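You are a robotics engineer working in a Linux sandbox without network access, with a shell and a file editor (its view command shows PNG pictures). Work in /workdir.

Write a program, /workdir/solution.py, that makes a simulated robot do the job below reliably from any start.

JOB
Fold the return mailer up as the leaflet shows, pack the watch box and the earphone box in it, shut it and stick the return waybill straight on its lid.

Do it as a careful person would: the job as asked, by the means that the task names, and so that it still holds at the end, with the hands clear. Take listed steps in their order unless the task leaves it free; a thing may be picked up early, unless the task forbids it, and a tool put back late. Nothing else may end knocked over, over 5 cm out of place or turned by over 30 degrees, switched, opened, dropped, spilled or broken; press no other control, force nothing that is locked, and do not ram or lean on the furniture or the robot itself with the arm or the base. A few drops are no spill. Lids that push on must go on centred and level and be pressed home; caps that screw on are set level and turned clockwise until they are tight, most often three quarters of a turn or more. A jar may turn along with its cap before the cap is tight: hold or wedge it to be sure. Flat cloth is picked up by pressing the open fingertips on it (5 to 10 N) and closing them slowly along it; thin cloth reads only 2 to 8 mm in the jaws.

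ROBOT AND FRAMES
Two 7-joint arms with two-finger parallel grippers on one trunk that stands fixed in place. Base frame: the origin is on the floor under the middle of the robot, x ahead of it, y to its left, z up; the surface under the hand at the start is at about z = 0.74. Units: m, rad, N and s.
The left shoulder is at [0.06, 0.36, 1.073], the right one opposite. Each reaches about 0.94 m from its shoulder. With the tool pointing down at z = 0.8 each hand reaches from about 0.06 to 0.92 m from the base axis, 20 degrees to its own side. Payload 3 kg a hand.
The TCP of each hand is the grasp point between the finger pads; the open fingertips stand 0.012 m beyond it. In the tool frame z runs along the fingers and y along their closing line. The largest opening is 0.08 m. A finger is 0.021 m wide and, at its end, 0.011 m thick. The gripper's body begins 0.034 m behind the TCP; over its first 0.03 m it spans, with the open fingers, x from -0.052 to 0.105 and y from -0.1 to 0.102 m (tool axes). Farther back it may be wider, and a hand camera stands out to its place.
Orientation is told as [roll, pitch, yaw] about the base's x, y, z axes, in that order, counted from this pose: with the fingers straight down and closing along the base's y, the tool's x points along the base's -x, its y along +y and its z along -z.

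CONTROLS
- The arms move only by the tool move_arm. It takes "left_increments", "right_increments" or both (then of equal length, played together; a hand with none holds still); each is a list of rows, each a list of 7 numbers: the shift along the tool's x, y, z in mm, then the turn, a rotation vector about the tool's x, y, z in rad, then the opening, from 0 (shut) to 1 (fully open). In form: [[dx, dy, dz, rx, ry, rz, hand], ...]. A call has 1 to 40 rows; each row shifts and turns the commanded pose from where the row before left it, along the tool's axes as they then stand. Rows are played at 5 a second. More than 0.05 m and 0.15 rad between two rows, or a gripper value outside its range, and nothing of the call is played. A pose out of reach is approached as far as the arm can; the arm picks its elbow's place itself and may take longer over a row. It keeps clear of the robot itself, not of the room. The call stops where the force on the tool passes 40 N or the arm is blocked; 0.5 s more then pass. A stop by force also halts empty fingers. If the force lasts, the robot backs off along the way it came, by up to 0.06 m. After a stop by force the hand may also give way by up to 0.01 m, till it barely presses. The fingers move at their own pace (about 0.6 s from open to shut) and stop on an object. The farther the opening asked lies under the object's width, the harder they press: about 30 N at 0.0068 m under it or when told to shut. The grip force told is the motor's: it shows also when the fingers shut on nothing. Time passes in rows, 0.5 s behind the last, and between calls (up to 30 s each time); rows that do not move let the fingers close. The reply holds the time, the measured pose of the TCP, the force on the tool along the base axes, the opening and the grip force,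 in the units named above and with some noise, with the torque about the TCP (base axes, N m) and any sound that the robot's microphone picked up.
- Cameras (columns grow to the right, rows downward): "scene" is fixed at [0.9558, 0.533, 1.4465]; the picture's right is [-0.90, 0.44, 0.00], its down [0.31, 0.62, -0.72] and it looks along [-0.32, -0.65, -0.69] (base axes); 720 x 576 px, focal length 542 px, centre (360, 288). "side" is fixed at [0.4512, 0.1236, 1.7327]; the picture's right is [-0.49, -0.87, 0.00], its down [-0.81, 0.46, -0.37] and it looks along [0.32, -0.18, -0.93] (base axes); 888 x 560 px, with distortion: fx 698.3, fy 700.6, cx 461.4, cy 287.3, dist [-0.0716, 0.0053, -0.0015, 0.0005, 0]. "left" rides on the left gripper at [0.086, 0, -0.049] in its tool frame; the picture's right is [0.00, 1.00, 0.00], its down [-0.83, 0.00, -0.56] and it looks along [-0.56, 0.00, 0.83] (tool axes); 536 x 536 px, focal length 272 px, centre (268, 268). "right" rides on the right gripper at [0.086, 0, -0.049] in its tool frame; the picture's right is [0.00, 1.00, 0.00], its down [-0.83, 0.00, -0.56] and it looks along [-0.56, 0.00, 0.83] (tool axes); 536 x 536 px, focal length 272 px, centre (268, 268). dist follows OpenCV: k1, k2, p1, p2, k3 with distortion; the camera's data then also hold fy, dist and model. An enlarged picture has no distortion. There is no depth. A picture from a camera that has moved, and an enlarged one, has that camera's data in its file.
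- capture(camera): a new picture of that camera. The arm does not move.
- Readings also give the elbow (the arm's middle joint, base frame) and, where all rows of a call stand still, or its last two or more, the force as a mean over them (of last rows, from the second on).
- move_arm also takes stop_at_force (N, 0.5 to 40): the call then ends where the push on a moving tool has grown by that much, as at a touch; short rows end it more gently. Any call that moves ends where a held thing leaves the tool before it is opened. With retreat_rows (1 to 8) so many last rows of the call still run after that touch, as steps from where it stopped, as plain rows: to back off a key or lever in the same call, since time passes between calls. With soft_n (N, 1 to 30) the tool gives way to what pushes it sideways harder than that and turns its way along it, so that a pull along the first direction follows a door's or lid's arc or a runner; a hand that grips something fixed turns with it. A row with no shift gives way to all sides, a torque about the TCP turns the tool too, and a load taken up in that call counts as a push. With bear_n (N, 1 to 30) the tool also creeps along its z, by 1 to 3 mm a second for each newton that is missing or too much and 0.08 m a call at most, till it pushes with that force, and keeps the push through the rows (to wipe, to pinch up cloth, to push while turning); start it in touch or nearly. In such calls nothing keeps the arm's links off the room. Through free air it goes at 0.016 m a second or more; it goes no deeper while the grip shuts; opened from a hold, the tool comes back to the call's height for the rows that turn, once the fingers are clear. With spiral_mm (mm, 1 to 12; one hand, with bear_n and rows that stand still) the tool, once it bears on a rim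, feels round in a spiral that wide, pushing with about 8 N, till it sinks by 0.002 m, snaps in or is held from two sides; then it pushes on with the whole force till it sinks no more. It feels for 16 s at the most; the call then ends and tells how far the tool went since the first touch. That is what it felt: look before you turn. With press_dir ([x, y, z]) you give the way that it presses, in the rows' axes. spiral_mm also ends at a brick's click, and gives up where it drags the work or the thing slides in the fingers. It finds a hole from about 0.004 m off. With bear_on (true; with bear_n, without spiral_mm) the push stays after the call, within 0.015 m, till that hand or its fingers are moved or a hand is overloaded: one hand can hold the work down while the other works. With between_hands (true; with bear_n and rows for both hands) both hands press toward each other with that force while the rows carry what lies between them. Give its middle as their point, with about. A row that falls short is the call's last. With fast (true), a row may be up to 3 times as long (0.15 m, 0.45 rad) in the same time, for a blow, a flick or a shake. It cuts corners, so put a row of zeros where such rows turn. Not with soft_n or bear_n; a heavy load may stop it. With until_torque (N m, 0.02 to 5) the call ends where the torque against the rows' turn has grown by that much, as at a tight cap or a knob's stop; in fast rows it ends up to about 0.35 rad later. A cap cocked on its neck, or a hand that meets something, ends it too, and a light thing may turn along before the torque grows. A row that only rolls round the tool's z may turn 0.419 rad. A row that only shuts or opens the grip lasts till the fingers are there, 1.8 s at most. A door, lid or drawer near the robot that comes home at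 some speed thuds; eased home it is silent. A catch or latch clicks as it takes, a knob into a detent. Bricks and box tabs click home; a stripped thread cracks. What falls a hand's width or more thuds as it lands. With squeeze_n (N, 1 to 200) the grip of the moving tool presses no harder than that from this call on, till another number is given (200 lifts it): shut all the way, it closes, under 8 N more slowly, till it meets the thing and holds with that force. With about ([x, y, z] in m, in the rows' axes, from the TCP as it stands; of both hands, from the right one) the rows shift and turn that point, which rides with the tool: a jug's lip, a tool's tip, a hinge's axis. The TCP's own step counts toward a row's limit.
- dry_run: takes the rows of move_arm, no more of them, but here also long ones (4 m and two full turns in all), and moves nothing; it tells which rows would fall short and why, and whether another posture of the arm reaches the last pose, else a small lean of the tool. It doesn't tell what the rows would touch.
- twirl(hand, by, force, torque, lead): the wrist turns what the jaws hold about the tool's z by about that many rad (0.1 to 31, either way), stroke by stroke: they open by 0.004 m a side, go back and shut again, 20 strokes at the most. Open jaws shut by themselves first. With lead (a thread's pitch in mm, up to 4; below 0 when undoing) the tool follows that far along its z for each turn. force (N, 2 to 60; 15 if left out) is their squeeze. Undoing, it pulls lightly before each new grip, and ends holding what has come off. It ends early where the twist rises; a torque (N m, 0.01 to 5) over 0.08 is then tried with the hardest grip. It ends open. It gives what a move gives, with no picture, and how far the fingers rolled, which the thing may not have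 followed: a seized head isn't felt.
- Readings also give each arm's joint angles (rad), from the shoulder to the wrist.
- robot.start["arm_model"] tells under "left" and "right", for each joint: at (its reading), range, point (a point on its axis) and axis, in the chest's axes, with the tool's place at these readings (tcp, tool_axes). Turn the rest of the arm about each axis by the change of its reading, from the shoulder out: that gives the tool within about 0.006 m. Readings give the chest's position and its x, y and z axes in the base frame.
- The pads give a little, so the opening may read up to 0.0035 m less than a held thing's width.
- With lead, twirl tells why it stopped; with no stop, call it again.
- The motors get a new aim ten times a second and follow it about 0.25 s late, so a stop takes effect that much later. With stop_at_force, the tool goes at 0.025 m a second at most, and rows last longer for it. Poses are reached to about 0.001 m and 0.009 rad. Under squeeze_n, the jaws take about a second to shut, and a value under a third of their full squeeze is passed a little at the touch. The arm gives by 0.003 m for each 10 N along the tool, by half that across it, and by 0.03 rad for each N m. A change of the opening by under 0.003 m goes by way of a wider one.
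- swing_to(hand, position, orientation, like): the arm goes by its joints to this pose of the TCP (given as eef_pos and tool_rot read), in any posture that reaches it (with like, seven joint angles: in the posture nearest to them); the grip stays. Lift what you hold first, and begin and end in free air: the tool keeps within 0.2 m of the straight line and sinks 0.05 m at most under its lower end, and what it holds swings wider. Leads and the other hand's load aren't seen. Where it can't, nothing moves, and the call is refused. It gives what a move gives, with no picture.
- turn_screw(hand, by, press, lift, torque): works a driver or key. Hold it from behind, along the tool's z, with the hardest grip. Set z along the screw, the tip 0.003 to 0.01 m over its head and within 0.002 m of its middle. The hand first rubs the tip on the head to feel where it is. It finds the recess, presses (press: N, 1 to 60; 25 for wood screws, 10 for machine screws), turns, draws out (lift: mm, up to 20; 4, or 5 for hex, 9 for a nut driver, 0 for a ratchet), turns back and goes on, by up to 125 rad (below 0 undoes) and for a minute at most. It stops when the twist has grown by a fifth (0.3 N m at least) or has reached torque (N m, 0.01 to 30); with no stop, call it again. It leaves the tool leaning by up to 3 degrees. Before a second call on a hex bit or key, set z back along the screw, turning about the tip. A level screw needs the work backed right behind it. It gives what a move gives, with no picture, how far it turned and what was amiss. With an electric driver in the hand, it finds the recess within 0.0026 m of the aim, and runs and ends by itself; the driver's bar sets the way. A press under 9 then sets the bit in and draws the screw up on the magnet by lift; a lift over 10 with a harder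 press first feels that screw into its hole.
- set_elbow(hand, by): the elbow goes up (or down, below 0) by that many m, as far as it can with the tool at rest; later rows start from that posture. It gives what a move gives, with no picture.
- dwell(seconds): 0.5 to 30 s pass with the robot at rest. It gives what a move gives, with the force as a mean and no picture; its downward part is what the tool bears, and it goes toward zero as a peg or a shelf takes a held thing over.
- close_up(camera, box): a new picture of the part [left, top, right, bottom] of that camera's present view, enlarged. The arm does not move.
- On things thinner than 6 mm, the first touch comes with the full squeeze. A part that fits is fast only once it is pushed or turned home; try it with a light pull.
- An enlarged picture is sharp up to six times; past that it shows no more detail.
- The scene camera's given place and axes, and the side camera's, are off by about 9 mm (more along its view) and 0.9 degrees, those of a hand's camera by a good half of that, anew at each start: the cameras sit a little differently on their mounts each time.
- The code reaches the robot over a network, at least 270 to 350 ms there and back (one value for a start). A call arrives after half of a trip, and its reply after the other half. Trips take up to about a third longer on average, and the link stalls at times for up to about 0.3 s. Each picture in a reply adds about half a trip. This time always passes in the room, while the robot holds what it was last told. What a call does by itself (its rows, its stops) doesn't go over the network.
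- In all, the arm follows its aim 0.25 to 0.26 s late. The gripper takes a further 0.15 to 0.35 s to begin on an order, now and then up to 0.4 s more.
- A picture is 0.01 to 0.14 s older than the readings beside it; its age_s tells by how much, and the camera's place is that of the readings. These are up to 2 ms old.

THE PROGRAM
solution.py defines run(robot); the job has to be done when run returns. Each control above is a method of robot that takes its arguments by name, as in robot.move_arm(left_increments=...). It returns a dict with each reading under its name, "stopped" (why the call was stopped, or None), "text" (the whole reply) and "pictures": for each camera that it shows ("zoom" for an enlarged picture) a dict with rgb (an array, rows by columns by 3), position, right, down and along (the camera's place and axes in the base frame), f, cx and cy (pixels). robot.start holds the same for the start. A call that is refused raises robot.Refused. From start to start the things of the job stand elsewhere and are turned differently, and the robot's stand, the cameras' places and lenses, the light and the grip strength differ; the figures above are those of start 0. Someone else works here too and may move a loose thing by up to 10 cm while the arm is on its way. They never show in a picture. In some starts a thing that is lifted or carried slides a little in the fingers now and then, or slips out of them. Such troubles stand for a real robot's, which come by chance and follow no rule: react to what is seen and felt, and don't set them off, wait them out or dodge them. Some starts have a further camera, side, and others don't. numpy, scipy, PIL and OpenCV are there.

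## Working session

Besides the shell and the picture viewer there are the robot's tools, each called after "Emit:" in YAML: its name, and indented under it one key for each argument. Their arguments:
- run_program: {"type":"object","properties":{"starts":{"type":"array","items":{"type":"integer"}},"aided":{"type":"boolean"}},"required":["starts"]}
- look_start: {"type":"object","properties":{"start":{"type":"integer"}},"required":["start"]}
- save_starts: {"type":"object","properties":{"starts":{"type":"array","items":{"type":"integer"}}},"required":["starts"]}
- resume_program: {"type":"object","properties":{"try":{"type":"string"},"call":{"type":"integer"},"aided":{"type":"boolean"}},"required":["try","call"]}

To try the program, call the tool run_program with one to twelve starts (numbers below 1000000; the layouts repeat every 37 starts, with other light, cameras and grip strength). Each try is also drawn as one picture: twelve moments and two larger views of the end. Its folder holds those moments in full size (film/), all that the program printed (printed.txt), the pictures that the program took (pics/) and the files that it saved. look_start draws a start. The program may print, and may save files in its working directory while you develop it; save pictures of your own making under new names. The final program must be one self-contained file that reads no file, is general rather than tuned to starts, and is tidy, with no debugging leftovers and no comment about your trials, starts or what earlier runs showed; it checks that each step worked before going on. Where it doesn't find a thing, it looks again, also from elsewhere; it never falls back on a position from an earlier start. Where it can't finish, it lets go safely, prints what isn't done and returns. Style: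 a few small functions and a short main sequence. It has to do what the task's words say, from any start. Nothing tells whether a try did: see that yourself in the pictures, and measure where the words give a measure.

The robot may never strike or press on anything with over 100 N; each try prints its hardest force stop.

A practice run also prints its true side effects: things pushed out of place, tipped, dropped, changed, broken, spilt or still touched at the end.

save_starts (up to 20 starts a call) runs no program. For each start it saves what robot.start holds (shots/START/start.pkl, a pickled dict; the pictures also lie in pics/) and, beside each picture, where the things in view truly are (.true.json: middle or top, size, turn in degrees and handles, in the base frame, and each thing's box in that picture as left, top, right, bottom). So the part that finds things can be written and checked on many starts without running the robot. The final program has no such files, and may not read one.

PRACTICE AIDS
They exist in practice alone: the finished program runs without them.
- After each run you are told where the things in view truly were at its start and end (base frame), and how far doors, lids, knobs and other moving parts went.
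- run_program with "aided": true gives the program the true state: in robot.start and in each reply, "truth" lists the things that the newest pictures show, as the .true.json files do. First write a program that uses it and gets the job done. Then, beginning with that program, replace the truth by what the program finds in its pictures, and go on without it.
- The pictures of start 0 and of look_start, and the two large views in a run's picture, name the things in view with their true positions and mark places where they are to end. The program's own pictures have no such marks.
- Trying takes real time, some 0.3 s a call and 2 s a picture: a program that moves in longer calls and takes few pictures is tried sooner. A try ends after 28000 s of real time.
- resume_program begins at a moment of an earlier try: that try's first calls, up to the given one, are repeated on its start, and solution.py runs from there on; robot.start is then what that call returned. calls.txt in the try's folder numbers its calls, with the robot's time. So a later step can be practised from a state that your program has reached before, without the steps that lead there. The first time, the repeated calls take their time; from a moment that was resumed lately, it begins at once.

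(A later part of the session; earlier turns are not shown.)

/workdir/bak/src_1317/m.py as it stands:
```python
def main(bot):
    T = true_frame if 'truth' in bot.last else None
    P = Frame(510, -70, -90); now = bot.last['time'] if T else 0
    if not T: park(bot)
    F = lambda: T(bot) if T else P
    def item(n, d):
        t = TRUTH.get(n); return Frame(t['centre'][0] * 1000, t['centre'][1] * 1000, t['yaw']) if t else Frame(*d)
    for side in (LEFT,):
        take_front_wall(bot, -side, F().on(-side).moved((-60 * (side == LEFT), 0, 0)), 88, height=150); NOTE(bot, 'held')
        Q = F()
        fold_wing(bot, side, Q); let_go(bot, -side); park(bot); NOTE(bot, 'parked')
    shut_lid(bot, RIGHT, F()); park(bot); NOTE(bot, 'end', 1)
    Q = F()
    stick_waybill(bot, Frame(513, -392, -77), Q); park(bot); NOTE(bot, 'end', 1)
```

```bash
cd /workdir; cat src/f_shut.py src/m.py src/z_dev.py; cat dev/p2.py
```

```text
def make_room(job):
    """Take the tray to where the hands can get at the boxes, the feeder and its lid."""
    x = max(505, job.edge + 55)
    carry(job, LEFT, find_way(job, x, (-150, 40 - 4.5 * (x - 505)), rim(oblong(380, 300))))
    let_go(job)


def grip(job, box):
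    """Shut the left hand on a box. One at the limit of reach is first drawn nearer with the hand leaning."""
    bot, place = job.bot, find(job, box)
    position, axes, _, _ = place.pose((0, 0, 7), hand(180 * (cos(place.yaw) > 0)))
    out = bot.arm[LEFT].outward(position)
    excess, out = np.linalg.norm(out) - 760, out / np.linalg.norm(out)
    path = [(position, axes, 80, 6), stay(4, 0)]
    if excess > 0:
        lean, near = turn(np.cross(out, Z), 12), position - out * (excess + 10)
        position = position + (lean - np.eye(3)) @ (12 * Z) + 4 * Z
        path = [(position, lean @ axes, 80, 6), stay(4, 0), (near + 6 * Z, None, 0, 8), stay(3, 76), (near, axes, 80, 4), stay(4, 0)]
    path = [raised(path[0], 70)] + path
    approach(job, box, {LEFT: path}, 270)
    bot.move({LEFT: path})
    if abs(bot.width(LEFT) - box.size[1]) > 6:
        raise Trouble(f'the {box.name} is not in the jaws')


def pack(job, box):
    """The first box goes on the base and the second across it, with the hand tilted clear of the lid."""
    make_room(job)
    bot, frame = job.bot, find(job, job.mailer)
    point, axes = ((0, 5, 31), hand(-90)) if box is job.boxes[0] else ((0, -7, 69), hand(0, 0, 25))
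    drop, over, beside = (frame.pose(at, axes, 0, (0, 0, 9)) for at in (point, (0, -22, 110), (-280, -50, 110)))
    grip(job, box)
    position = bot.aim[LEFT][0]
    x, y, _ = frame.local(position)
    bot.move({LEFT: [(position + 90 * Z, None, 0, None), (frame.point((min(x, -280), y, 110)), None, 0, None)]}, step=25)
    approach(job, job.mailer, {LEFT: [beside, over, drop]}, 100)
    bot.move({LEFT: [over, raised(drop, 15, 5), raised(drop, 0, 4), stay(2)]}, step=30)
    NOTE(bot, 'lowered')
    bot.move({LEFT: [stay(4, box.size[1] + 8), (over[0], None, None, 6), (frame.point((-60, -90, 200)), None, None, None)]})


def lid_frame(frame, pitch=-4):
    """Origin on the lid's crease, z up the lid, which is pitched from upright toward the front."""
    return frame.moved((0, 66, 64.3), pitch)


def fold_tuck(job):
    """Pinch the tuck flap from above and turn it down toward the front."""
    hold(job, LEFT)
    frame = find(job, job.mailer)

    def pinch(angle, gap=0, out=0, rows=None):
        return lid_frame(frame).moved((0, 0, 120), angle).pose((55, 0, 36 + out), hand(180, 50), gap, rows=rows)
    turning = [pinch(angle) for angle in range(8, 97, 8)] + [stay(8)] + [pinch(angle) for angle in range(88, 47, -8)]
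    job.bot.visit(RIGHT, [pinch(0, 60, 50), pinch(0, 60, 0, 4), stay(4, 0)] + turning + [stay(3, 40), pinch(48, 40, 50)], 285)


def fold_wing(job, side):
    """One finger wraps the wing over, the other backs the lid; a squeeze makes the fold stay."""
    hold(job, -side, inset=60 * (side == LEFT))
    frame = find(job, job.mailer).on(side)

    def finger(x, y, gap, tilt, rows=None):
        return lid_frame(frame).pose((92 + x, y, 68), hand(180, 72, tilt), gap, (0, -gap / 2, 12), rows)
    wrap = [finger(*step, 2) for step in ((44, 14, 45, 17), (43, 0, 45, 17), (40, -11, 45, 20), (33, -23, 45, 23), (24, -31, 48, 25),
                                          (12, -36, 48, 25), (0, -37, 47, 22), (-12, -35, 42, 16), (-24, -28, 33, 10), (-30, -18, 22, 5))]
    flat = [finger(-31, -4.5, 6, 0, 4), stay(20, 0)]
    job.bot.visit(side, [finger(95, 28, 45, 17), finger(44, 28, 45, 17, 4)] + wrap + flat, 250)
    job.bot.move({side: [finger(-31, -10, 17, 0, 3)] + wrap[:4:-1] + [finger(60, -40, 60, 20, 6)]})


def shut_lid(job):
    """With a finger on the lid and one on the tuck flap, bend the flap in and lead it down behind the front wall."""
    let_go(job)
    bot, side = job.bot, nearer_hand(find(job, job.mailer))
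    frame = job.mailer.frame.on(side)

    def tips(pitch, bend, back, front):
        lid = lid_frame(frame.moved((0, -min(pitch / 3, 5), 0)), pitch)
        return frame.local(lid.point((0, 1.5, 120 - back))), frame.local(lid.moved((0, 0, 120), bend).point((0, 1.5, front)))

    def astride(pitch, bend, back, rows):
        behind, ahead = tips(pitch, bend, back, 32)
        _, y, z = behind - ahead
        return frame.pose((behind + ahead) / 2, hand(0, 0, np.degrees(np.arctan2(z, y))), np.hypot(y, z), rows=rows)

    def push(pitch, rows):
        return frame.pose(tips(pitch, 90, 42, 0)[0], hand(0), 80, (0, -40, 12), rows)
    catch = astride(6, 50, 13, 10)
    catch = [(catch[0] - 55 * catch[1][:, 2], *catch[1:]), catch, stay(2)]
    bend = [astride(*step, 4) for step in ((7, 66, 20), (8, 85, 30), (9, 102, 38), (10, 114, 42))] + [stay(2)]
    lead = [astride(pitch, 114, 42, 2) for pitch in range(14, 70, 5)] + [stay(2)]
    home = [push(70, 8), push(80, 5), push(90, 8), push(94, 4), stay(4)]
    approach(job, job.mailer, {side: catch + bend + lead + home}, 245)
    bot.move({side: catch + bend})
    NOTE(bot, 'bent')
    bot.move({side: lead})
    NOTE(bot, 'entered')
    bot.move({side: home})
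    bot.move({side: [raised(home[2], 15, 5), raised(home[2], 100)]})


def scoop(place, azimuth, angle, gap, rows=None, out=0):
    """The pose whose lower finger bears the waybill's end, turned up by an angle about its first bend."""
    axes = hand(azimuth, 0, (90 - SLOPE) * cos(azimuth)) @ turn(Y, 50)
    return place.pose((0, -20 - 31 * cos(angle) - out, 31 * sin(angle)), axes, gap, (0, -np.sign(axes[2, 1]) * gap / 2, -2), rows)


def peel_path(label, azimuth):
    label = label.moved((0, 0, FEEDER))
    reach = [raised(scoop(label, azimuth, 0, 36, out=25), 30), scoop(label, azimuth, -10, 36, 3, 25), scoop(label, azimuth, -10, 36, 4)]
    lift = [scoop(label, azimuth, angle, 36 - angle / 3, 2) for angle in np.linspace(0, SLOPE, 5)]
    peel = [scoop(label.moved(shift), azimuth, SLOPE, 0, rows) for shift, rows in (((0, -25, 50), 10), ((0, -25, 170), 6))]
    return reach + lift + [scoop(label, azimuth, SLOPE, 0, 6), stay(4)] + peel


def lay_path(frame, azimuth):
    def held(angle, up, gap=0, rows=2, out=0):
        shift = (0, 76.5 - 4 * (1 - angle / (SLOPE + 6)) - 71 * cos(angle), 66 + 71 * sin(angle) + up)
        return scoop(frame.moved(shift), azimuth, SLOPE, gap, rows, out)
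    down = [held(SLOPE + 6, 45), held(SLOPE + 6, 0, rows=6)] + [held(angle, 1) for angle in np.linspace(SLOPE, 0, 8)]
    return down + [stay(3), held(0, 1, 24, 5), held(0, 1, 24, 10, 35), held(0, 80, 24, 5, 45)]


def stick_waybill(job):
    """Pinch the waybill's jutting end, peel it off and lay it on the lid, far end first."""
    bot, frame, label = job.bot, find(job, job.mailer), find(job, job.waybill)
    azimuth = max((0, 180), key=lambda way: min(bot.best_posture(RIGHT, path)[0] for path in (peel_path(label, way), lay_path(frame, way))))
    peel, lay = peel_path(label, azimuth), lay_path(frame, azimuth)
    approach(job, job.waybill, {RIGHT: peel}, 150)
    bot.move({RIGHT: peel[:-2]})
    NOTE(bot, 'pinched'); LAB(job, label)
    bot.move({RIGHT: peel[-2:]})
    NOTE(bot, 'peeled'); LAB(job, label)
    bot.go({RIGHT: lay}, 190)
    LAB(job, frame)
    bot.move({RIGHT: lay})
    NOTE(bot, 'laid'); LAB(job, frame)


def press_waybill(job):
    """Dab along the waybill with the fingertips."""
    lid = find(job, job.mailer).moved((0, 1.5, 66))
    dabs = [lid.pose((0, y, z), hand(0), 0, rows=rows) for y in (20, 40, 0, -20, -40)
            for z, rows in ((14 + 16 * (y == -40), 2), (-4.5, 4), (-4.5, 2), (14, 2))]
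    path = [raised(dabs[0], 40)] + dabs + [raised(dabs[-1], 80)]
    approach(job, job.mailer, {RIGHT: path}, 150)
    job.bot.move({RIGHT: path})
    NOTE(job.bot, 'stuck'); LAB(job, lid)


def folded(folds, share=0.75):
    """A check that the pictures show some folds near the angles at which they should rest."""
    def check(job):
        find(job, job.mailer, folds)
        return all(job.mailer.state[fold] > share * angle for fold, angle in folds.items())
    return check


def packed(job, box):
    frame = find(job, job.mailer)
    inside = Thing(box.name, (box.colour[0], 'card'), box.size, z=3 + 18 * job.boxes.index(box))
    inside.put(frame)
    job.eyes.track(inside)
    DEV_PACKED(job, inside)
    if Match(job.eyes.views, inside).agreement() > 0.6 and (abs(frame.local(inside.solids()[0])[:, :2]) < (98, 64)).all():
        box.state = inside.state
    return 'z' in box.state


def steps(job):
    """Each step of the job as its name, its action and the check that it has worked."""
    yield 'finding the things', survey, None
    yield 'raising the front wall', raise_front_wall, folded({'front': 46})
    yield 'creasing the back wall', raise_back_wall, folded({'back': 32})
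    yield 'raising the back wall', overbend_back_wall, folded({'back': 80})
    for side, name in NAME.items():
        yield f'folding the {name} ears', partial(fold_ears, side=side), folded({('front ear', side): 80, ('back ear', side): 80})
        yield f'raising the {name} wall', partial(raise_side_wall, side=side), folded({('outer', side): 42})
        yield f'locking the {name} wall', partial(roll_side_wall, side=side), folded({('outer', side): 90, ('top', side): 81, ('inner', side): 98}, 0.85)
    for box in job.boxes:
        yield f'packing the {box.name}', partial(pack, box=box), partial(packed, box=box)
    yield 'folding the tuck flap', fold_tuck, folded({'tuck': 47})
    for side in (RIGHT, LEFT):
        yield f'folding the {NAME[side]} wing', partial(fold_wing, side=side), folded({('wing', side): 100})
    yield 'shutting the lid', shut_lid, folded({'lid': 90, 'tuck': 88}, 0.9)
    yield 'laying the waybill on the lid', stick_waybill, None
    yield 'pressing the waybill on', press_waybill, None


def attempt(job, action, check):
    for _ in range(4):
        try:
            action(job)
            if not check or check(job):
                return True
        except Trouble as trouble:
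            REPORT(job, trouble)
            back_off(job)
    return False


def run(robot):
    job = Job(robot)
    todo = DEV_START(job, list(steps(job)))
    while todo and DEV_STEP(job, todo[0][0]) and attempt(job, *todo[0][1:]):
        todo.pop(0)
    back_off(job)
    with suppress(Trouble):
        park(job)
    if todo:
        print('Not done:', ', '.join(name for name, _, _ in todo))
    DEV_END(job)
import pickle, base64, traceback, builtins, time as _time
_OUT = []
def print(*a):
    line = ' '.join(map(str, a)); _OUT.append(line)
    if line.startswith(('TROUBLE', 'Not done', 'FAILED', 'stopped', 'SUM')): builtins.print(line[:150])
np.set_printoptions(precision=1, suppress=True, linewidth=220)
TRUTH, SEEN, TRACKS, STATES, LOG, DEV = {}, {}, [], {}, [], {'n': 0, 't': 0, 'quiet': False}
KEY = {'front wall': 'front', 'back wall': 'back', 'lid': 'lid', 'tuck flap': 'tuck'}
KEY.update({f'{n} {a}': (b, s) for s, n in NAME.items() for a, b in (('front ear', 'front ear'), ('back ear', 'back ear'), ('lid wing', 'wing'), ('outer wall', 'outer'), ('wall top', 'top'), ('inner wall', 'inner'))})
def short(k): return k if isinstance(k, str) else 'LR'[k[1] > 0] + k[0].replace('ront ', '').replace('ack ', '')
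class Spy:
    def __init__(s, robot): s.robot, s.start, s.Refused = robot, robot.start, robot.Refused; s.note(robot.start)
    def note(s, r):
        DEV['t'] = r.get('time') or DEV['t']
        for t in r.get('truth') or []:
            n = t['name'].replace('return mailer ', ''); t['t'] = DEV['t']; TRUTH[n] = t
            if n in ('label feeder', 'watch box', 'earphone box'):
                p = np.r_[np.array(t['centre']) * 1000, t['yaw']]; old = SEEN.setdefault(n, p)
                if (np.linalg.norm(p[:3] - old[:3]) > 8 or abs((p[3] - old[3] + 90) % 180 - 90) > 8) and p[2] < 780 and t['tilt'] < 100:
                    print(f"   ~ {DEV['t']:.0f}s {n} moved", old, '->', p); SEEN[n] = p
    def __getattr__(s, name):
        def call(**k):
            DEV['n'] += 1; r = getattr(s.robot, name)(**k); s.note(r)
            if r.get('stopped') and name != 'capture': print(f"   ! {DEV['t']:.0f}s #{DEV['n']}", r['stopped'][:200])
            if name != 'capture':
                extra = [l for l in r['text'].split('\n') if l.strip() and not re.match(r'(time|left_|right_|chest|stopped|truth)', l)]
                LOG.append((DEV['n'], DEV['t'], {**{a: b for a, b in r.items() if a not in ('pictures', 'text')}, 'call': name, 'args': k, 'extra': extra}))
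                for l in extra:
                    if re.search('short|click|thud|crack', l) and not r.get('stopped'): print(f"   > {DEV['t']:.0f}s #{DEV['n']}", l[:260])
            return r
        return call
def angles(now=True):
    return {KEY[n]: t['now'] for n, t in TRUTH.items() if n in KEY and (not now or DEV['t'] - t['t'] < 0.01 + now)}
def NOTE(bot, tag=''):
    if 'return mailer' not in TRUTH: return
    t = TRUTH['return mailer']
    print(f"  {DEV['t']:.0f}s {tag} |", ' '.join(f'{short(k)}={v:.0f}' for k, v in angles(1e-3).items() if abs(v) > 4), '| M', np.array(t['centre']) * 1000 - [0, 0, 741], t['yaw'], t['tilt'],
          '| F', *(np.linalg.norm(bot.force(s)).round() for s in NAME), f'w {bot.width(LEFT):.1f} {bot.width(RIGHT):.1f}')
def LAB(job, F):
    job.eyes.look()
    if 'return waybill' not in TRUTH: return
    t = TRUTH['return waybill']; print('   label', F.local(np.array(t['centre']) * 1000), t['yaw'] - F.yaw, t['tilt'], f"age {DEV['t'] - t['t']:.0f}")
    record(job.eyes, job.waybill, dict(job.waybill.state), (), 'lab', tcp=job.bot.pose(RIGHT))
def record(eyes, thing, before, folds, kind, **k):
    TRACKS.append(dict(n=DEV['n'], t=DEV['t'], views=[(v.camera, v.call, v.balls) for v in eyes.views], mounts={c: m.copy() for c, m in eyes.mounts.items()}, tables=eyes.tables, name=thing.name, colour=thing.colour, size=thing.size,
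                       before=before, folds=folds, after=dict(thing.state), truth=dict(TRUTH), kind=kind, **k))
def miss(thing):
    t = TRUTH.get({'mailer': 'return mailer', 'waybill': 'return waybill'}.get(thing.name, thing.name))
    if not t: return None
    per = 360 if thing.name == 'mailer' else 180
    return np.array([thing.state['x'] - t['centre'][0] * 1000, thing.state['y'] - t['centre'][1] * 1000, (thing.state['yaw'] - t['yaw'] + per / 2) % per - per / 2])
_track, _moved, _view = Eyes.track, Eyes.moved, Eyes.view
def dev_view(eyes, camera, picture):
    v = _view(eyes, camera, picture); DEV[camera] = v.call = DEV.get(camera, -1) + 1; v.balls = np.vstack([eyes.bot.follow(side, None)[2][0] for side in NAME]); return v
def dev_track(eyes, thing, folds=()):
    before, t0 = dict(thing.state), _time.process_time(); ok = _track(eyes, thing, folds); record(eyes, thing, before, folds, 'track', ok=ok); e = miss(thing)
    if e is None:
        if folds or not ok: print(f"  {DEV['t']:.0f}s see {thing.name}", ok, np.array([thing.state[k] for k in POSE]), ' '.join(f'{short(k)}={v:.0f}' for k, v in thing.state.items() if k in Mailer.PANELS))
        return ok
    A = angles(8) if thing.name == 'mailer' else {}
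    bad = ' '.join(f'{short(k)}={thing.state.get(k, 0):.0f}/{v:.0f}' for k, v in A.items() if abs(thing.state.get(k, 0) - v) > 9 or k in folds)
    if folds or not ok or abs(e).max() > 2.5: print(f"  {DEV['t']:.0f}s see {thing.name}", '' if ok else 'NOT FOUND', 'err', e, bad, f'cpu {_time.process_time() - t0:.1f}')
    if CHEAT and (abs(e).max() > 5 or not ok) and not thing.state.get('z', 0) % 75:
        print('   CHEAT pose'); ok = True
        for k, d in zip(POSE, e): thing.state[k] -= d
    for k, v in A.items():
        if CHEAT and abs(thing.state.get(k, 0) - v) > 18: print('   CHEAT', short(k), round(thing.state.get(k, 0)), v); thing.state[k] = v
    return ok
def dev_moved(eyes, thing):
    before = dict(thing.state); m = _moved(eyes, thing); record(eyes, thing, before, (), 'moved', ok=m); e = miss(thing)
    if e is not None:
        true = np.hypot(*e[:2]) + 2 * abs(e[2])
        if m or true > 9: print(f"  {DEV['t']:.0f}s moved? {thing.name}", m, 'true', e)
        if CHEAT and (m and true < 8 or not m and true > 16): print('   CHEAT moved'); return not m
    return m
Eyes.view, Eyes.track, Eyes.moved = dev_view, dev_track, dev_moved
def REPORT(job, trouble):
    print(f"TROUBLE {DEV['t']:.0f}s #{DEV['n']}", trouble, [f'{f.name}:{f.lineno}' for f in traceback.extract_tb(trouble.__traceback__)][1:]); NOTE(job.bot, 'at trouble')
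    DEV['troubles'] = DEV.get('troubles', 0) + 1
    if DEV['troubles'] > MAX_TROUBLES: raise Stop()
def DEV_PACKED(job, inside): print('   packed?', inside.name, job.mailer.frame.local(inside.frame.origin), round(inside.frame.yaw - job.mailer.frame.yaw), round(Match(job.eyes.views, inside).agreement(), 2))
class Stop(Exception): pass
def DEV_START(job, todo):
    if RESUME:
        for t, s in zip([job.mailer, job.waybill] + job.boxes, RESUME['things']): t.state = s
        job.edge, job.held = RESUME['edge'], RESUME['held'] and Frame(*RESUME['held']); job.bot.aim, job.bot.gap = RESUME['aim'], RESUME['gap']
        job.eyes.mounts, job.eyes.tables, job.eyes.moment = RESUME['mounts'], RESUME['tables'], None
        todo = todo[[n for n, _, _ in todo].index(RESUME['step']):]
    return todo
def DEV_STEP(job, name):
    print(f"== {DEV['t']:.0f}s #{DEV['n']} {name}", *([np.array([job.mailer.state[k] for k in POSE]), job.edge] if job.edge else []))
    h = job.held
    STATES[DEV['n']] = dict(step=name, things=[dict(t.state) for t in [job.mailer, job.waybill] + job.boxes], edge=job.edge, held=h and (h.x, h.y, h.yaw, h.side), aim=dict(job.bot.aim), gap=dict(job.bot.gap),
                            mounts={c: m.copy() for c, m in job.eyes.mounts.items()}, tables=job.eyes.tables, model=job.bot.robot.start['arm_model'])
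    if name == STOP_AT: raise Stop()
    return True
def DEV_END(job): NOTE(job.bot, 'end')
def dev_run(robot):
    if RESUME: robot.start.setdefault('arm_model', RESUME['model']); robot.start['pictures'] = {}; DEV['n'] = RESUME['n']
    try: _run(Spy(robot))
    except Stop: print('stopped')
    finally: pickle.dump(dict(tracks=TRACKS, states=STATES, log=LOG), open('dev.pkl', 'wb')); open('dev.txt', 'w').write('\n'.join(_OUT) + '\n')

_NOTE = NOTE
def NOTE(bot, tag=''):
    _NOTE(bot, tag)
    if tag.split()[0] not in ('pressed',) or bot.clicks >= 2: return
    t = TRUTH['return mailer']; F = Frame(t['centre'][0] * 1000, t['centre'][1] * 1000, t['yaw'], LEFT if bot.aim[LEFT][0][2] < bot.aim[RIGHT][0][2] else RIGHT); ims = []
    for cam in bot.robot.start['pictures'] or RESUME['mounts']:
        p = bot.robot.capture(camera=cam)['pictures'][cam]; A = np.array([p[k] for k in ('right', 'down', 'along')]); l = A @ (F.point((98, 0, 35)) - np.array(p['position']) * 1000)
        c = p['f'] * l[:2] / l[2] + (p['cx'], p['cy']); r = min(p['f'] * 100 / l[2], 260); h, w = p['rgb'].shape[:2]; c = np.clip(c, r, (w - r, h - r))
        z = bot.robot.close_up(camera=cam, box=[int(c[0] - r), int(c[1] - r), int(c[0] + r), int(c[1] + r)])['pictures']['zoom']['rgb']; ims.append(cv2.resize(z, (480, 480), interpolation=cv2.INTER_AREA))
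    cv2.imwrite(f"snap_{DEV['n']}_{tag.split()[0]}.png", np.hstack(ims)[..., ::-1])
```

```bash
cd /workdir; ls runs/063_start17; cat runs/063_start17/dev.txt | cut -c1-260
```

```text
calls.txt
dev.pkl
dev.txt
film.png
printed.txt
snap_220_pressed.png
snap_229_pressed.png
snap_238_pressed.png
snap_247_pressed.png
snap_256_pressed.png
snap_265_pressed.png
snap_311_pressed.png
snap_320_pressed.png
snap_329_pressed.png
snap_338_pressed.png
snap_347_pressed.png
snap_356_pressed.png
snap_400_pressed.png
snap_409_pressed.png
snap_418_pressed.png
snap_427_pressed.png
snap_436_pressed.png
snap_445_pressed.png
snap_489_pressed.png
snap_498_pressed.png
snap_507_pressed.png
snap_516_pressed.png
snap_525_pressed.png
snap_534_pressed.png
solution.py
== 0s #0 finding the things
  15s see mailer  err [2.8 3.2 0.8]  cpu 1.9
== 15s #10 raising the front wall [495.6 -48.8 -84.7] 334.0
  180s see mailer  err [-0.5 -0.2  0.5] front=42/43 cpu 2.4
== 180s #69 creasing the back wall [431.5 -41.2 -91.5] 334.0
  238s pinned | front=78 | M [495. -41.   1.] -90.0 1 | F 1.0 20.0 w 2.5 0.1
  267s see mailer  err [ 0.7 -0.1  0.1] back=28/30 cpu 1.9
== 267s #101 raising the back wall [495.7 -38.1 -89.9] 334.0
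  294s see mailer  err [ 0.3  0.8 -0.4]  cpu 2.5
  329s flat | Lbear=-9 Lwing=-22 lid=-5 back=141 Rbear=-9 | M [517. -27.   0.] -93.0 0 | F 19.0 20.0 w 80.0 0.1
  347s see mailer  err [1.  0.2 0.2] Lwing=0/-9 back=83/82 cpu 2.6
== 347s #131 folding the left ears [515.  -28.8 -92.8] 334.0
  442s hooked | back=81 front=89 | M [528. -23.   1.] -90.0 0 | F 0.0 3.0 w 71.6 2.7
  491s see mailer  err [ 0.   0.7 -0.7] Lbear=79/76 Lfear=80/87 cpu 2.5
== 491s #189 raising the left wall [528.  -22.3 -89.7] 334.0
  516s on finger | Lbear=76 Linner=8 Ltop=8 Louter=23 Lfear=87 front=88 | M [528. -23.   2.] -90.0 1 | F 2.0 1.0 w 0.1 2.8
  530s see mailer  err [1.7 0.7 0. ] Louter=42/41 cpu 2.5
== 530s #199 locking the left wall [528.7 -22.3 -90. ] 334.0
  550s nudged | back=83 Lfear=87 front=88 | M [528. -23.   1.] -90.0 0 | F 1.0 1.0 w 0.0 2.7
   ! 574s #210 stopped in row 40 (left hand): the held thing left the tool; the commanded pose is now the measured one
  575s down | Lbear=89 Lwing=-10 Linner=109 Ltop=60 Louter=90 back=82 Lfear=90 front=88 | M [528. -22.   1.] -89.0 0 | F 4.0 3.0 w 18.7 2.7
  579s pressed 25.5 0 | Lbear=90 Lwing=-10 Linner=119 Ltop=61 Louter=90 back=82 Lfear=90 front=88 | M [527. -22.   0.] -89.0 0 | F 18.0 2.0 w 8.8 2.8
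  586s pressed 24.3 0 | Lbear=90 Lwing=-10 Linner=118 Ltop=62 Louter=90 back=83 Lfear=90 front=88 | M [527. -22.   0.] -89.0 0 | F 18.0 2.0 w 8.7 2.8
  592s pressed 23.5 0 | Lbear=90 Lwing=-10 Linner=116 Ltop=64 Louter=90 back=83 Lfear=90 front=88 | M [527. -22.   1.] -89.0 0 | F 18.0 3.0 w 8.8 2.8
  599s pressed 22.3 0 | Lbear=90 Lwing=-10 Linner=115 Ltop=65 Louter=90 back=83 Lfear=90 front=88 | M [527. -22.   0.] -89.0 0 | F 21.0 2.0 w 8.8 2.8
  606s pressed 21.8 0 | Lbear=90 Lwing=-10 Linner=114 Ltop=66 Louter=90 back=83 Lfear=90 front=88 | M [527. -22.   1.] -89.0 0 | F 19.0 3.0 w 8.8 2.8
  612s pressed 19.6 0 | Lbear=90 Lwing=-10 Linner=110 Ltop=70 Louter=90 back=83 Lfear=90 front=88 | M [528. -23.   1.] -90.0 0 | F 16.0 2.0 w 9.6 2.8
TROUBLE 622s #267 the tabs have not clicked ['roll_side_wall:1005', 'seat_tabs:1022']
  622s at trouble | Lbear=90 Lwing=-10 Linner=100 Ltop=79 Louter=90 Lfear=90 front=88 | M [528. -23.   1.] -90.0 0 | F 1.0 1.0 w 29.8 2.8
   CHEAT Ltop 46 79.3
  674s see mailer  err [ 2.9  0.9 -1.3] Linner=71/100 cpu 2.2
   CHEAT Linner 71 100.0
  690s nudged | back=86 Lfear=90 front=89 | M [525. -23.   1.] -89.0 0 | F 1.0 1.0 w 0.0 3.0
  702s down | Lbear=90 Lwing=-10 Linner=100 Ltop=79 Louter=90 back=90 Lfear=90 front=89 | M [525. -23.   1.] -89.0 0 | F 0.0 1.0 w 18.3 3.0
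  706s pressed 24.5 0 | Lbear=90 Lwing=-10 Linner=102 Ltop=79 Louter=90 back=90 Lfear=90 front=89 | M [525. -23.   1.] -90.0 0 | F 10.0 1.0 w 9.6 3.0
  713s pressed 21.8 0 | Lbear=90 Lwing=-10 Linner=102 Ltop=79 Louter=90 back=90 Lfear=90 front=89 | M [525. -23.   1.] -90.0 0 | F 9.0 1.0 w 9.5 3.0
  720s pressed 20.5 0 | Lbear=90 Lwing=-10 Linner=102 Ltop=79 Louter=90 back=90 Lfear=90 front=89 | M [525. -23.   1.] -90.0 0 | F 12.0 1.0 w 9.5 3.0
  726s pressed 20.2 0 | Lbear=90 Lwing=-10 Linner=102 Ltop=79 Louter=90 back=90 Lfear=90 front=89 | M [525. -23.   1.] -90.0 0 | F 13.0 1.0 w 9.5 3.0
  732s pressed 20.0 0 | Lbear=90 Linner=102 Ltop=79 Louter=90 back=90 Lfear=90 front=89 | M [524. -23.   1.] -89.0 0 | F 15.0 2.0 w 8.8 3.0
  739s pressed 19.3 0 | Lbear=90 Linner=102 Ltop=79 Louter=90 back=90 Lfear=90 front=89 | M [526. -24.   1.] -90.0 0 | F 16.0 3.0 w 9.3 3.0
TROUBLE 749s #358 the tabs have not clicked ['roll_side_wall:1005', 'seat_tabs:1022']
  749s at trouble | Lbear=90 Linner=101 Ltop=78 Louter=90 Lfear=90 front=89 | M [525. -23.   1.] -89.0 0 | F 1.0 1.0 w 29.6 3.0
   CHEAT Ltop 37 77.8
  796s see mailer  err [ 3.   0.5 -1.1] Linner=71/101 cpu 2.3
   CHEAT Linner 71 101.4
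  811s nudged | Linner=102 back=89 front=88 | M [525. -24.   1.] -90.0 0 | F 1.0 1.0 w 0.0 2.5
  824s down | Lbear=90 Lwing=-10 Linner=102 Ltop=78 Louter=90 back=91 front=88 | M [525. -24.   1.] -90.0 0 | F 0.0 1.0 w 18.1 2.5
  828s pressed 24.1 0 | Lbear=90 Lwing=-10 Linner=103 Ltop=77 Louter=90 back=91 front=88 | M [526. -25.   1.] -90.0 0 | F 10.0 0.0 w 9.6 2.5
  835s pressed 21.4 0 | Lbear=90 Linner=103 Ltop=77 Louter=90 back=91 Lfear=90 front=88 | M [526. -25.   1.] -90.0 0 | F 10.0 1.0 w 9.6 2.5
  842s pressed 20.8 0 | Lbear=90 Linner=103 Ltop=77 Louter=90 back=91 Lfear=90 front=89 | M [526. -25.   1.] -90.0 0 | F 14.0 1.0 w 9.5 2.5
  848s pressed 20.3 0 | Lbear=90 Linner=103 Ltop=77 Louter=90 back=91 Lfear=90 front=89 | M [526. -25.   1.] -90.0 0 | F 15.0 1.0 w 9.5 2.5
  855s pressed 20.1 0 | Lbear=90 Linner=103 Ltop=77 Louter=90 back=91 Lfear=90 front=89 | M [525. -25.   1.] -90.0 0 | F 14.0 2.0 w 9.1 2.5
  861s pressed 19.3 0 | Lbear=90 Linner=103 Ltop=77 Louter=90 back=91 Lfear=90 front=89 | M [527. -25.   1.] -91.0 0 | F 19.0 2.0 w 9.3 2.5
TROUBLE 871s #447 the tabs have not clicked ['roll_side_wall:1005', 'seat_tabs:1022']
  871s at trouble | Lbear=90 Linner=103 Ltop=76 Louter=90 Lfear=90 front=89 | M [525. -24.   1.] -90.0 0 | F 1.0 1.0 w 30.4 2.5
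   CHEAT Linner 71 102.9
   CHEAT Ltop 36 76.2
  915s see mailer  err [ 3.1 -0.4 -1.5]  cpu 2.3
  933s nudged | Linner=103 back=91 front=88 | M [524. -25.   1.] -90.0 0 | F 1.0 1.0 w 0.2 2.8
  946s down | Lbear=90 Lwing=-10 Linner=103 Ltop=76 Louter=90 back=91 front=88 | M [524. -25.   1.] -90.0 0 | F 0.0 1.0 w 17.7 2.8
  950s pressed 23.7 0 | Lbear=90 Lwing=-10 Linner=105 Ltop=76 Louter=90 back=91 front=88 | M [525. -26.   1.] -91.0 0 | F 11.0 1.0 w 9.4 2.8
  957s pressed 21.1 0 | Lbear=90 Linner=105 Ltop=76 Louter=90 back=91 Lfear=90 front=88 | M [525. -26.   1.] -91.0 0 | F 13.0 1.0 w 9.3 2.8
  964s pressed 20.7 0 | Lbear=90 Linner=105 Ltop=76 Louter=90 back=91 Lfear=90 front=88 | M [524. -26.   1.] -91.0 0 | F 14.0 1.0 w 9.3 2.8
  970s pressed 19.9 0 | Lbear=90 Linner=105 Ltop=76 Louter=90 back=91 Lfear=90 front=88 | M [524. -26.   1.] -91.0 0 | F 17.0 1.0 w 9.3 2.8
  977s pressed 19.9 0 | Lbear=90 Linner=105 Ltop=76 Louter=90 back=91 Lfear=90 front=89 | M [524. -26.   1.] -91.0 0 | F 16.0 3.0 w 9.0 2.8
  984s pressed 19.4 0 | Lbear=90 Linner=104 Ltop=76 Louter=90 back=91 Lfear=90 front=88 | M [526. -27.   1.] -91.0 0 | F 18.0 2.0 w 9.7 2.8
TROUBLE 994s #536 the tabs have not clicked ['roll_side_wall:1005', 'seat_tabs:1022']
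  994s at trouble | Lbear=90 Linner=103 Ltop=76 Louter=90 Lfear=90 front=88 | M [524. -25.   1.] -90.0 0 | F 1.0 1.0 w 29.8 2.8
Not done: locking the left wall, folding the right ears, raising the right wall, locking the right wall, packing the earphone box, packing the watch box, folding the tuck flap, folding the right wing, folding the left wing, shutting the lid, laying the waybill
  1024s end | Lbear=90 Ltop=76 Louter=90 | M [524. -25.   0.] -90.0 0 | F 1.0 1.0 w 79.6 79.7
```

```bash
cd /workdir; cat runs/063_start2/dev.txt | cut -c1-260
```

```text
== 0s #0 finding the things
  14s see mailer  err [-7.2  4.  -0.4]  cpu 1.8
   CHEAT pose
== 14s #10 raising the front wall [472.7  22.9 -96.8] 285.0
   ! 80s #25 stopped in row 29 (right hand): the arm was blocked (arm near the robot's body); the commanded pose is now the measured one
TROUBLE 80s #25 stopped in row 29 (right hand): the arm was blocked (arm near the robot's body); the commanded pose is now the measured one ['raise_front_wall:843', 'bring_to_edge:837', 'slide_blank:826', 'move:261']
  80s at trouble |  | M [387.  -1.   1.] -87.0 0 | F 1.0 1.0 w 79.8 79.9
  193s see mailer  err [-1.  -0.3  0.2] front=43/44 cpu 2.4
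== 193s #74 creasing the back wall [382.    1.7 -88.8] 285.0
  248s pinned | front=79 | M [446.   0.   1.] -90.0 0 | F 2.0 21.0 w 2.8 0.0
  278s see mailer  err [ 0.1 -0.3 -0.1] back=31/31 cpu 2.1
== 278s #103 raising the back wall [444.1   0.7 -90.1] 285.0
  337s see mailer  err [ 0.2  0.3 -0.2] front=67/68 cpu 2.4
  373s flat | Lbear=-14 Rbear=-14 back=143 Lwing=-26 front=68 | M [489.  11.   0.] -92.0 0 | F 21.0 23.0 w 79.5 0.0
  397s see mailer  err [ 2.4 -0.  -0.6] Lwing=0/-11 cpu 2.7
== 397s #156 folding the left ears [488.4   8.  -91.6] 285.0
  397s see mailer  err [ 2.5 -0.  -0.6] Lwing=0/-11 cpu 1.9
  453s hooked | Rbear=-7 back=82 front=89 | M [488.   6.   0.] -92.0 0 | F 1.0 2.0 w 71.4 2.7
  501s see mailer  err [1.5 0.  0.2] Lbear=81/81 Lfear=80/85 cpu 2.6
== 501s #195 raising the left wall [489.5   6.  -91.8] 285.0
  568s on finger | Linner=8 Ltop=9 Louter=23 Lbear=81 Lfear=85 Rbear=-7 front=88 | M [490.   6.   2.] -92.0 1 | F 1.0 1.0 w 0.0 2.9
  582s see mailer  err [ 3.  -1.2 -0.4] Louter=42/41 cpu 2.4
== 582s #229 locking the left wall [493.    4.8 -92.4] 285.0
  582s see mailer  err [ 3.  -1.1 -0.4]  cpu 1.9
  582s see mailer  err [ 3.  -1.1 -0.3]  cpu 2.0
  601s nudged | Lfear=85 Rbear=-7 back=84 front=88 | M [490.   6.   2.] -92.0 1 | F 1.0 1.0 w 0.0 2.9
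   ! 624s #240 stopped in row 40 (left hand): the held thing left the tool; the commanded pose is now the measured one
  626s down | Linner=109 Ltop=58 Louter=90 Lbear=89 Lfear=90 back=82 Lwing=-12 front=88 | M [490.   7.   1.] -91.0 1 | F 2.0 2.0 w 18.4 2.9
  631s pressed 22.3 0 | Linner=119 Ltop=60 Louter=90 Lbear=90 Lfear=90 back=82 Lwing=-12 front=88 | M [491.   5.   1.] -92.0 0 | F 9.0 1.0 w 8.7 2.9
  637s pressed 22.2 0 | Linner=119 Ltop=61 Louter=90 Lbear=90 Lfear=90 back=83 Lwing=-12 front=88 | M [491.   5.   1.] -92.0 0 | F 20.0 1.0 w 8.7 2.9
  644s pressed 22.0 0 | Linner=118 Ltop=62 Louter=90 Lbear=90 Lfear=90 back=83 Lwing=-12 front=88 | M [491.   5.   1.] -92.0 0 | F 22.0 1.0 w 8.7 2.9
  650s pressed 21.8 0 | Linner=116 Ltop=64 Louter=90 Lbear=90 Lfear=90 back=83 Lwing=-12 front=88 | M [491.   5.   1.] -92.0 0 | F 23.0 2.0 w 8.8 2.9
  656s pressed 21.6 0 | Linner=115 Ltop=65 Louter=90 Lbear=90 Lfear=90 back=83 Lwing=-12 front=88 | M [490.   5.   1.] -92.0 0 | F 21.0 2.0 w 8.8 2.9
  662s pressed 21.1 0 | Linner=114 Ltop=66 Louter=90 Lbear=90 Lfear=90 back=83 Lwing=-12 front=88 | M [491.   5.   1.] -92.0 0 | F 24.0 2.0 w 8.8 2.9
TROUBLE 672s #297 the tabs have not clicked ['roll_side_wall:1005', 'seat_tabs:1022']
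  672s at trouble | Linner=71 Ltop=38 Louter=52 Lbear=81 Lfear=86 Lwing=-12 front=88 | M [490.   6.   3.] -92.0 1 | F 1.0 1.0 w 30.4 2.9
  693s see mailer  err [ 3.9 -0.9 -1.3] Lwing=0/-12 cpu 2.9
  715s see mailer  err [ 6.1 -0.9 -1.5]  cpu 2.2
   CHEAT pose
  730s nudged | Lfear=85 Rbear=-6 lid=4 back=84 front=88 | M [494.   3.   2.] -92.0 1 | F 1.0 1.0 w 0.0 2.7
   ! 750s #334 stopped in row 22 (left hand): the arm was blocked (arm near the other arm); the commanded pose is now the measured one
TROUBLE 750s #334 stopped in row 22 (left hand): the arm was blocked (arm near the other arm); the commanded pose is now the measured one ['roll_side_wall:1002', 'visit:357', 'move:261']
  750s at trouble | Linner=73 Ltop=28 Louter=86 Lbear=87 Lfear=89 back=64 Lwing=-12 front=88 | M [494.   2.   2.] -92.0 1 | F 2.0 1.0 w 48.4 2.7
  770s see mailer  err [ 8.  -0.8 -1.8] Linner=81/69 Ltop=44/31 Lwing=0/-12 cpu 2.8
   CHEAT pose
  803s see mailer  err [ 6.6 -0.7 -1.1] Linner=82/69 lid=0/13 back=79/70 cpu 2.5
   CHEAT pose
  819s nudged | Lfear=85 Rbear=-6 lid=13 back=81 front=88 | M [495.   1.   2.] -92.0 1 | F 1.0 2.0 w 0.0 2.6
  831s down | Linner=114 Ltop=56 Louter=90 Lbear=90 Lfear=90 back=84 Lwing=-12 front=88 | M [495.   1.   2.] -92.0 1 | F 1.0 2.0 w 18.2 2.6
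  835s pressed 25.6 0 | Linner=116 Ltop=64 Louter=90 Lbear=90 Lfear=90 back=84 Lwing=-12 front=88 | M [496.   0.   1.] -92.0 0 | F 14.0 3.0 w 9.1 2.6
  841s pressed 24.1 0 | Linner=115 Ltop=64 Louter=90 Lbear=90 Lfear=90 back=84 Lwing=-12 front=88 | M [496.   0.   1.] -92.0 0 | F 14.0 2.0 w 9.1 2.6
  848s pressed 23.3 0 | Linner=115 Ltop=65 Louter=90 Lbear=90 Lfear=90 back=84 Lwing=-12 front=88 | M [496.   0.   1.] -92.0 0 | F 14.0 2.0 w 9.1 2.6
  854s pressed 22.5 0 | Linner=114 Ltop=66 Louter=90 Lbear=90 Lfear=90 back=84 Lwing=-12 front=88 | M [496.   0.   1.] -92.0 0 | F 15.0 3.0 w 9.1 2.6
  860s pressed 22.2 0 | Linner=114 Ltop=66 Louter=90 Lbear=90 Lfear=90 back=84 Lwing=-12 front=89 | M [495.   0.   1.] -92.0 0 | F 15.0 2.0 w 9.0 2.6
  866s pressed 19.8 0 | Linner=106 Ltop=74 Louter=90 Lbear=90 Lfear=90 back=84 Lwing=-12 front=88 | M [497.   0.   1.] -92.0 1 | F 13.0 3.0 w 9.4 2.6
   > 872s #422 heard: click, click
  883s see mailer  err [ 6.7 -1.  -0.9] Linner=98/98 Ltop=81/81 Louter=89/90 lid=0/11 back=93/84 Lwing=0/-12 cpu 2.8
   CHEAT pose
== 883s #429 folding the right ears [495.   0. -92.] 285.0
  883s see mailer  err [ 6.4 -0.6 -0.9] lid=0/11 back=93/84 Lwing=0/-12 cpu 2.1
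   CHEAT pose
  906s see mailer  err [ 4.  -1.1 -1. ] lid=0/12 back=94/84 Lwing=0/-12 cpu 2.6
  931s see mailer  err [ 7.1 -1.3 -2. ] lid=0/12 back=94/84 Lwing=0/-12 cpu 2.3
   CHEAT pose
  931s see mailer  err [ 7.  -1.2 -2. ] lid=0/12 back=94/84 Lwing=0/-12 cpu 2.2
   CHEAT pose
  952s hooked | Linner=99 Ltop=81 Louter=90 Lbear=90 back=84 Lwing=-12 front=88 | M [495.  91.   1.] -90.0 1 | F 1.0 1.0 w 3.1 72.0
  999s see mailer  err [ 3.2 -1.  -0.9] Rbear=80/70 lid=0/12 Lwing=0/-12 Rfear=80/88 cpu 2.6
== 999s #474 raising the right wall [498.2  90.  -90.9] 285.0
  1025s on finger | Linner=99 Ltop=81 Louter=90 Lbear=90 Lfear=90 Rbear=71 Rtop=28 Router=26 Rinner=13 Rfear=88 front=88 | M [497.  90.   5.] -89.0 2 | F 3.0 2.0 w 3.1 0.0
  1038s see mailer  err [2.1 5.4 0.5] lid=0/12 Lwing=0/-12 Rtop=0/17 Router=42/34 cpu 3.5
   CHEAT pose
== 1038s #484 locking the right wall [495.  89. -90.] 285.0
  1038s see mailer  err [1.6 5.8 0.7] lid=0/12 Lwing=0/-12 Rtop=0/17 cpu 2.7
   CHEAT pose
  1038s see mailer  err [2.  5.2 0.5] lid=0/12 Lwing=0/-12 Rtop=0/17 cpu 2.7
   CHEAT pose
   ! 1066s #493 stopped in row 3 (right hand): the force on the tool passed its limit at 40 N (the readings are from after the stop); the commanded pose is now the measured one
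TROUBLE 1066s #493 stopped in row 3 (right hand): the force on the tool passed its limit at 40 N (the readings are from after the stop); the commanded pose is now the measured one ['roll_side_wall:1002', 'visit:357', 'move:261']
  1066s at trouble | Linner=99 Ltop=80 Louter=90 Lbear=90 Rbear=82 back=84 Lwing=-12 Rtop=17 Router=34 front=89 | M [495.  90.   3.] -90.0 1 | F 3.0 2.0 w 3.1 9.3
  1083s see mailer  err [ 3.3 -0.4 -1.9] Lwing=0/-12 Rtop=0/17 cpu 3.2
  1103s see mailer  err [ 4.5 -0.8 -1.8] lid=0/13 back=93/84 Lwing=0/-12 cpu 2.8
   ! 1125s #523 stopped in row 3 (right hand): the force on the tool passed its limit at 40 N (the readings are from after the stop); the commanded pose is now the measured one
TROUBLE 1125s #523 stopped in row 3 (right hand): the force on the tool passed its limit at 40 N (the readings are from after the stop); the commanded pose is now the measured one ['roll_side_wall:1002', 'visit:357', 'move:261']
  1125s at trouble | Linner=99 Ltop=80 Louter=90 Lbear=90 Lfear=90 back=84 Lwing=-12 Rtop=17 Router=33 front=88 | M [494.  92.   1.] -92.0 1 | F 2.0 8.0 w 2.7 9.7
  1147s see mailer  err [ 3.8 -0.7 -1.4] Lwing=0/-12 Rtop=0/17 cpu 3.4
  1167s see mailer  err [ 4.  -2.8 -2.2] lid=0/14 back=94/84 Lwing=0/-12 cpu 2.8
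   ! 1189s #555 stopped in row 3 (right hand): the force on the tool passed its limit at 40 N (the readings are from after the stop); the commanded pose is now the measured one
TROUBLE 1189s #555 stopped in row 3 (right hand): the force on the tool passed its limit at 40 N (the readings are from after the stop); the commanded pose is now the measured one ['roll_side_wall:1002', 'visit:357', 'move:261']
  1189s at trouble | Linner=99 Ltop=80 Louter=90 Lbear=90 Lfear=90 back=84 Lwing=-12 Rtop=17 Router=32 front=88 | M [492.  92.   1.] -93.0 0 | F 1.0 9.0 w 2.7 9.0
  1213s see mailer  err [ 3.1 -1.2 -1.1] Lwing=0/-12 Rtop=0/17 cpu 3.4
  1232s see mailer  err [ 3.8 -2.7 -1.7] lid=0/14 back=94/84 Lwing=0/-12 cpu 2.5
   ! 1248s #585 stopped in row 3 (right hand): the force on the tool passed its limit at 40 N (the readings are from after the stop); the commanded pose is now the measured one
TROUBLE 1248s #585 stopped in row 3 (right hand): the force on the tool passed its limit at 40 N (the readings are from after the stop); the commanded pose is now the measured one ['roll_side_wall:1002', 'visit:357', 'move:261']
  1248s at trouble | Linner=99 Ltop=80 Louter=90 Lbear=90 Lfear=90 back=84 Lwing=-12 Rtop=17 Router=31 front=88 | M [491.  92.   1.] -95.0 0 | F 1.0 32.0 w 2.5 10.1
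stopped
```

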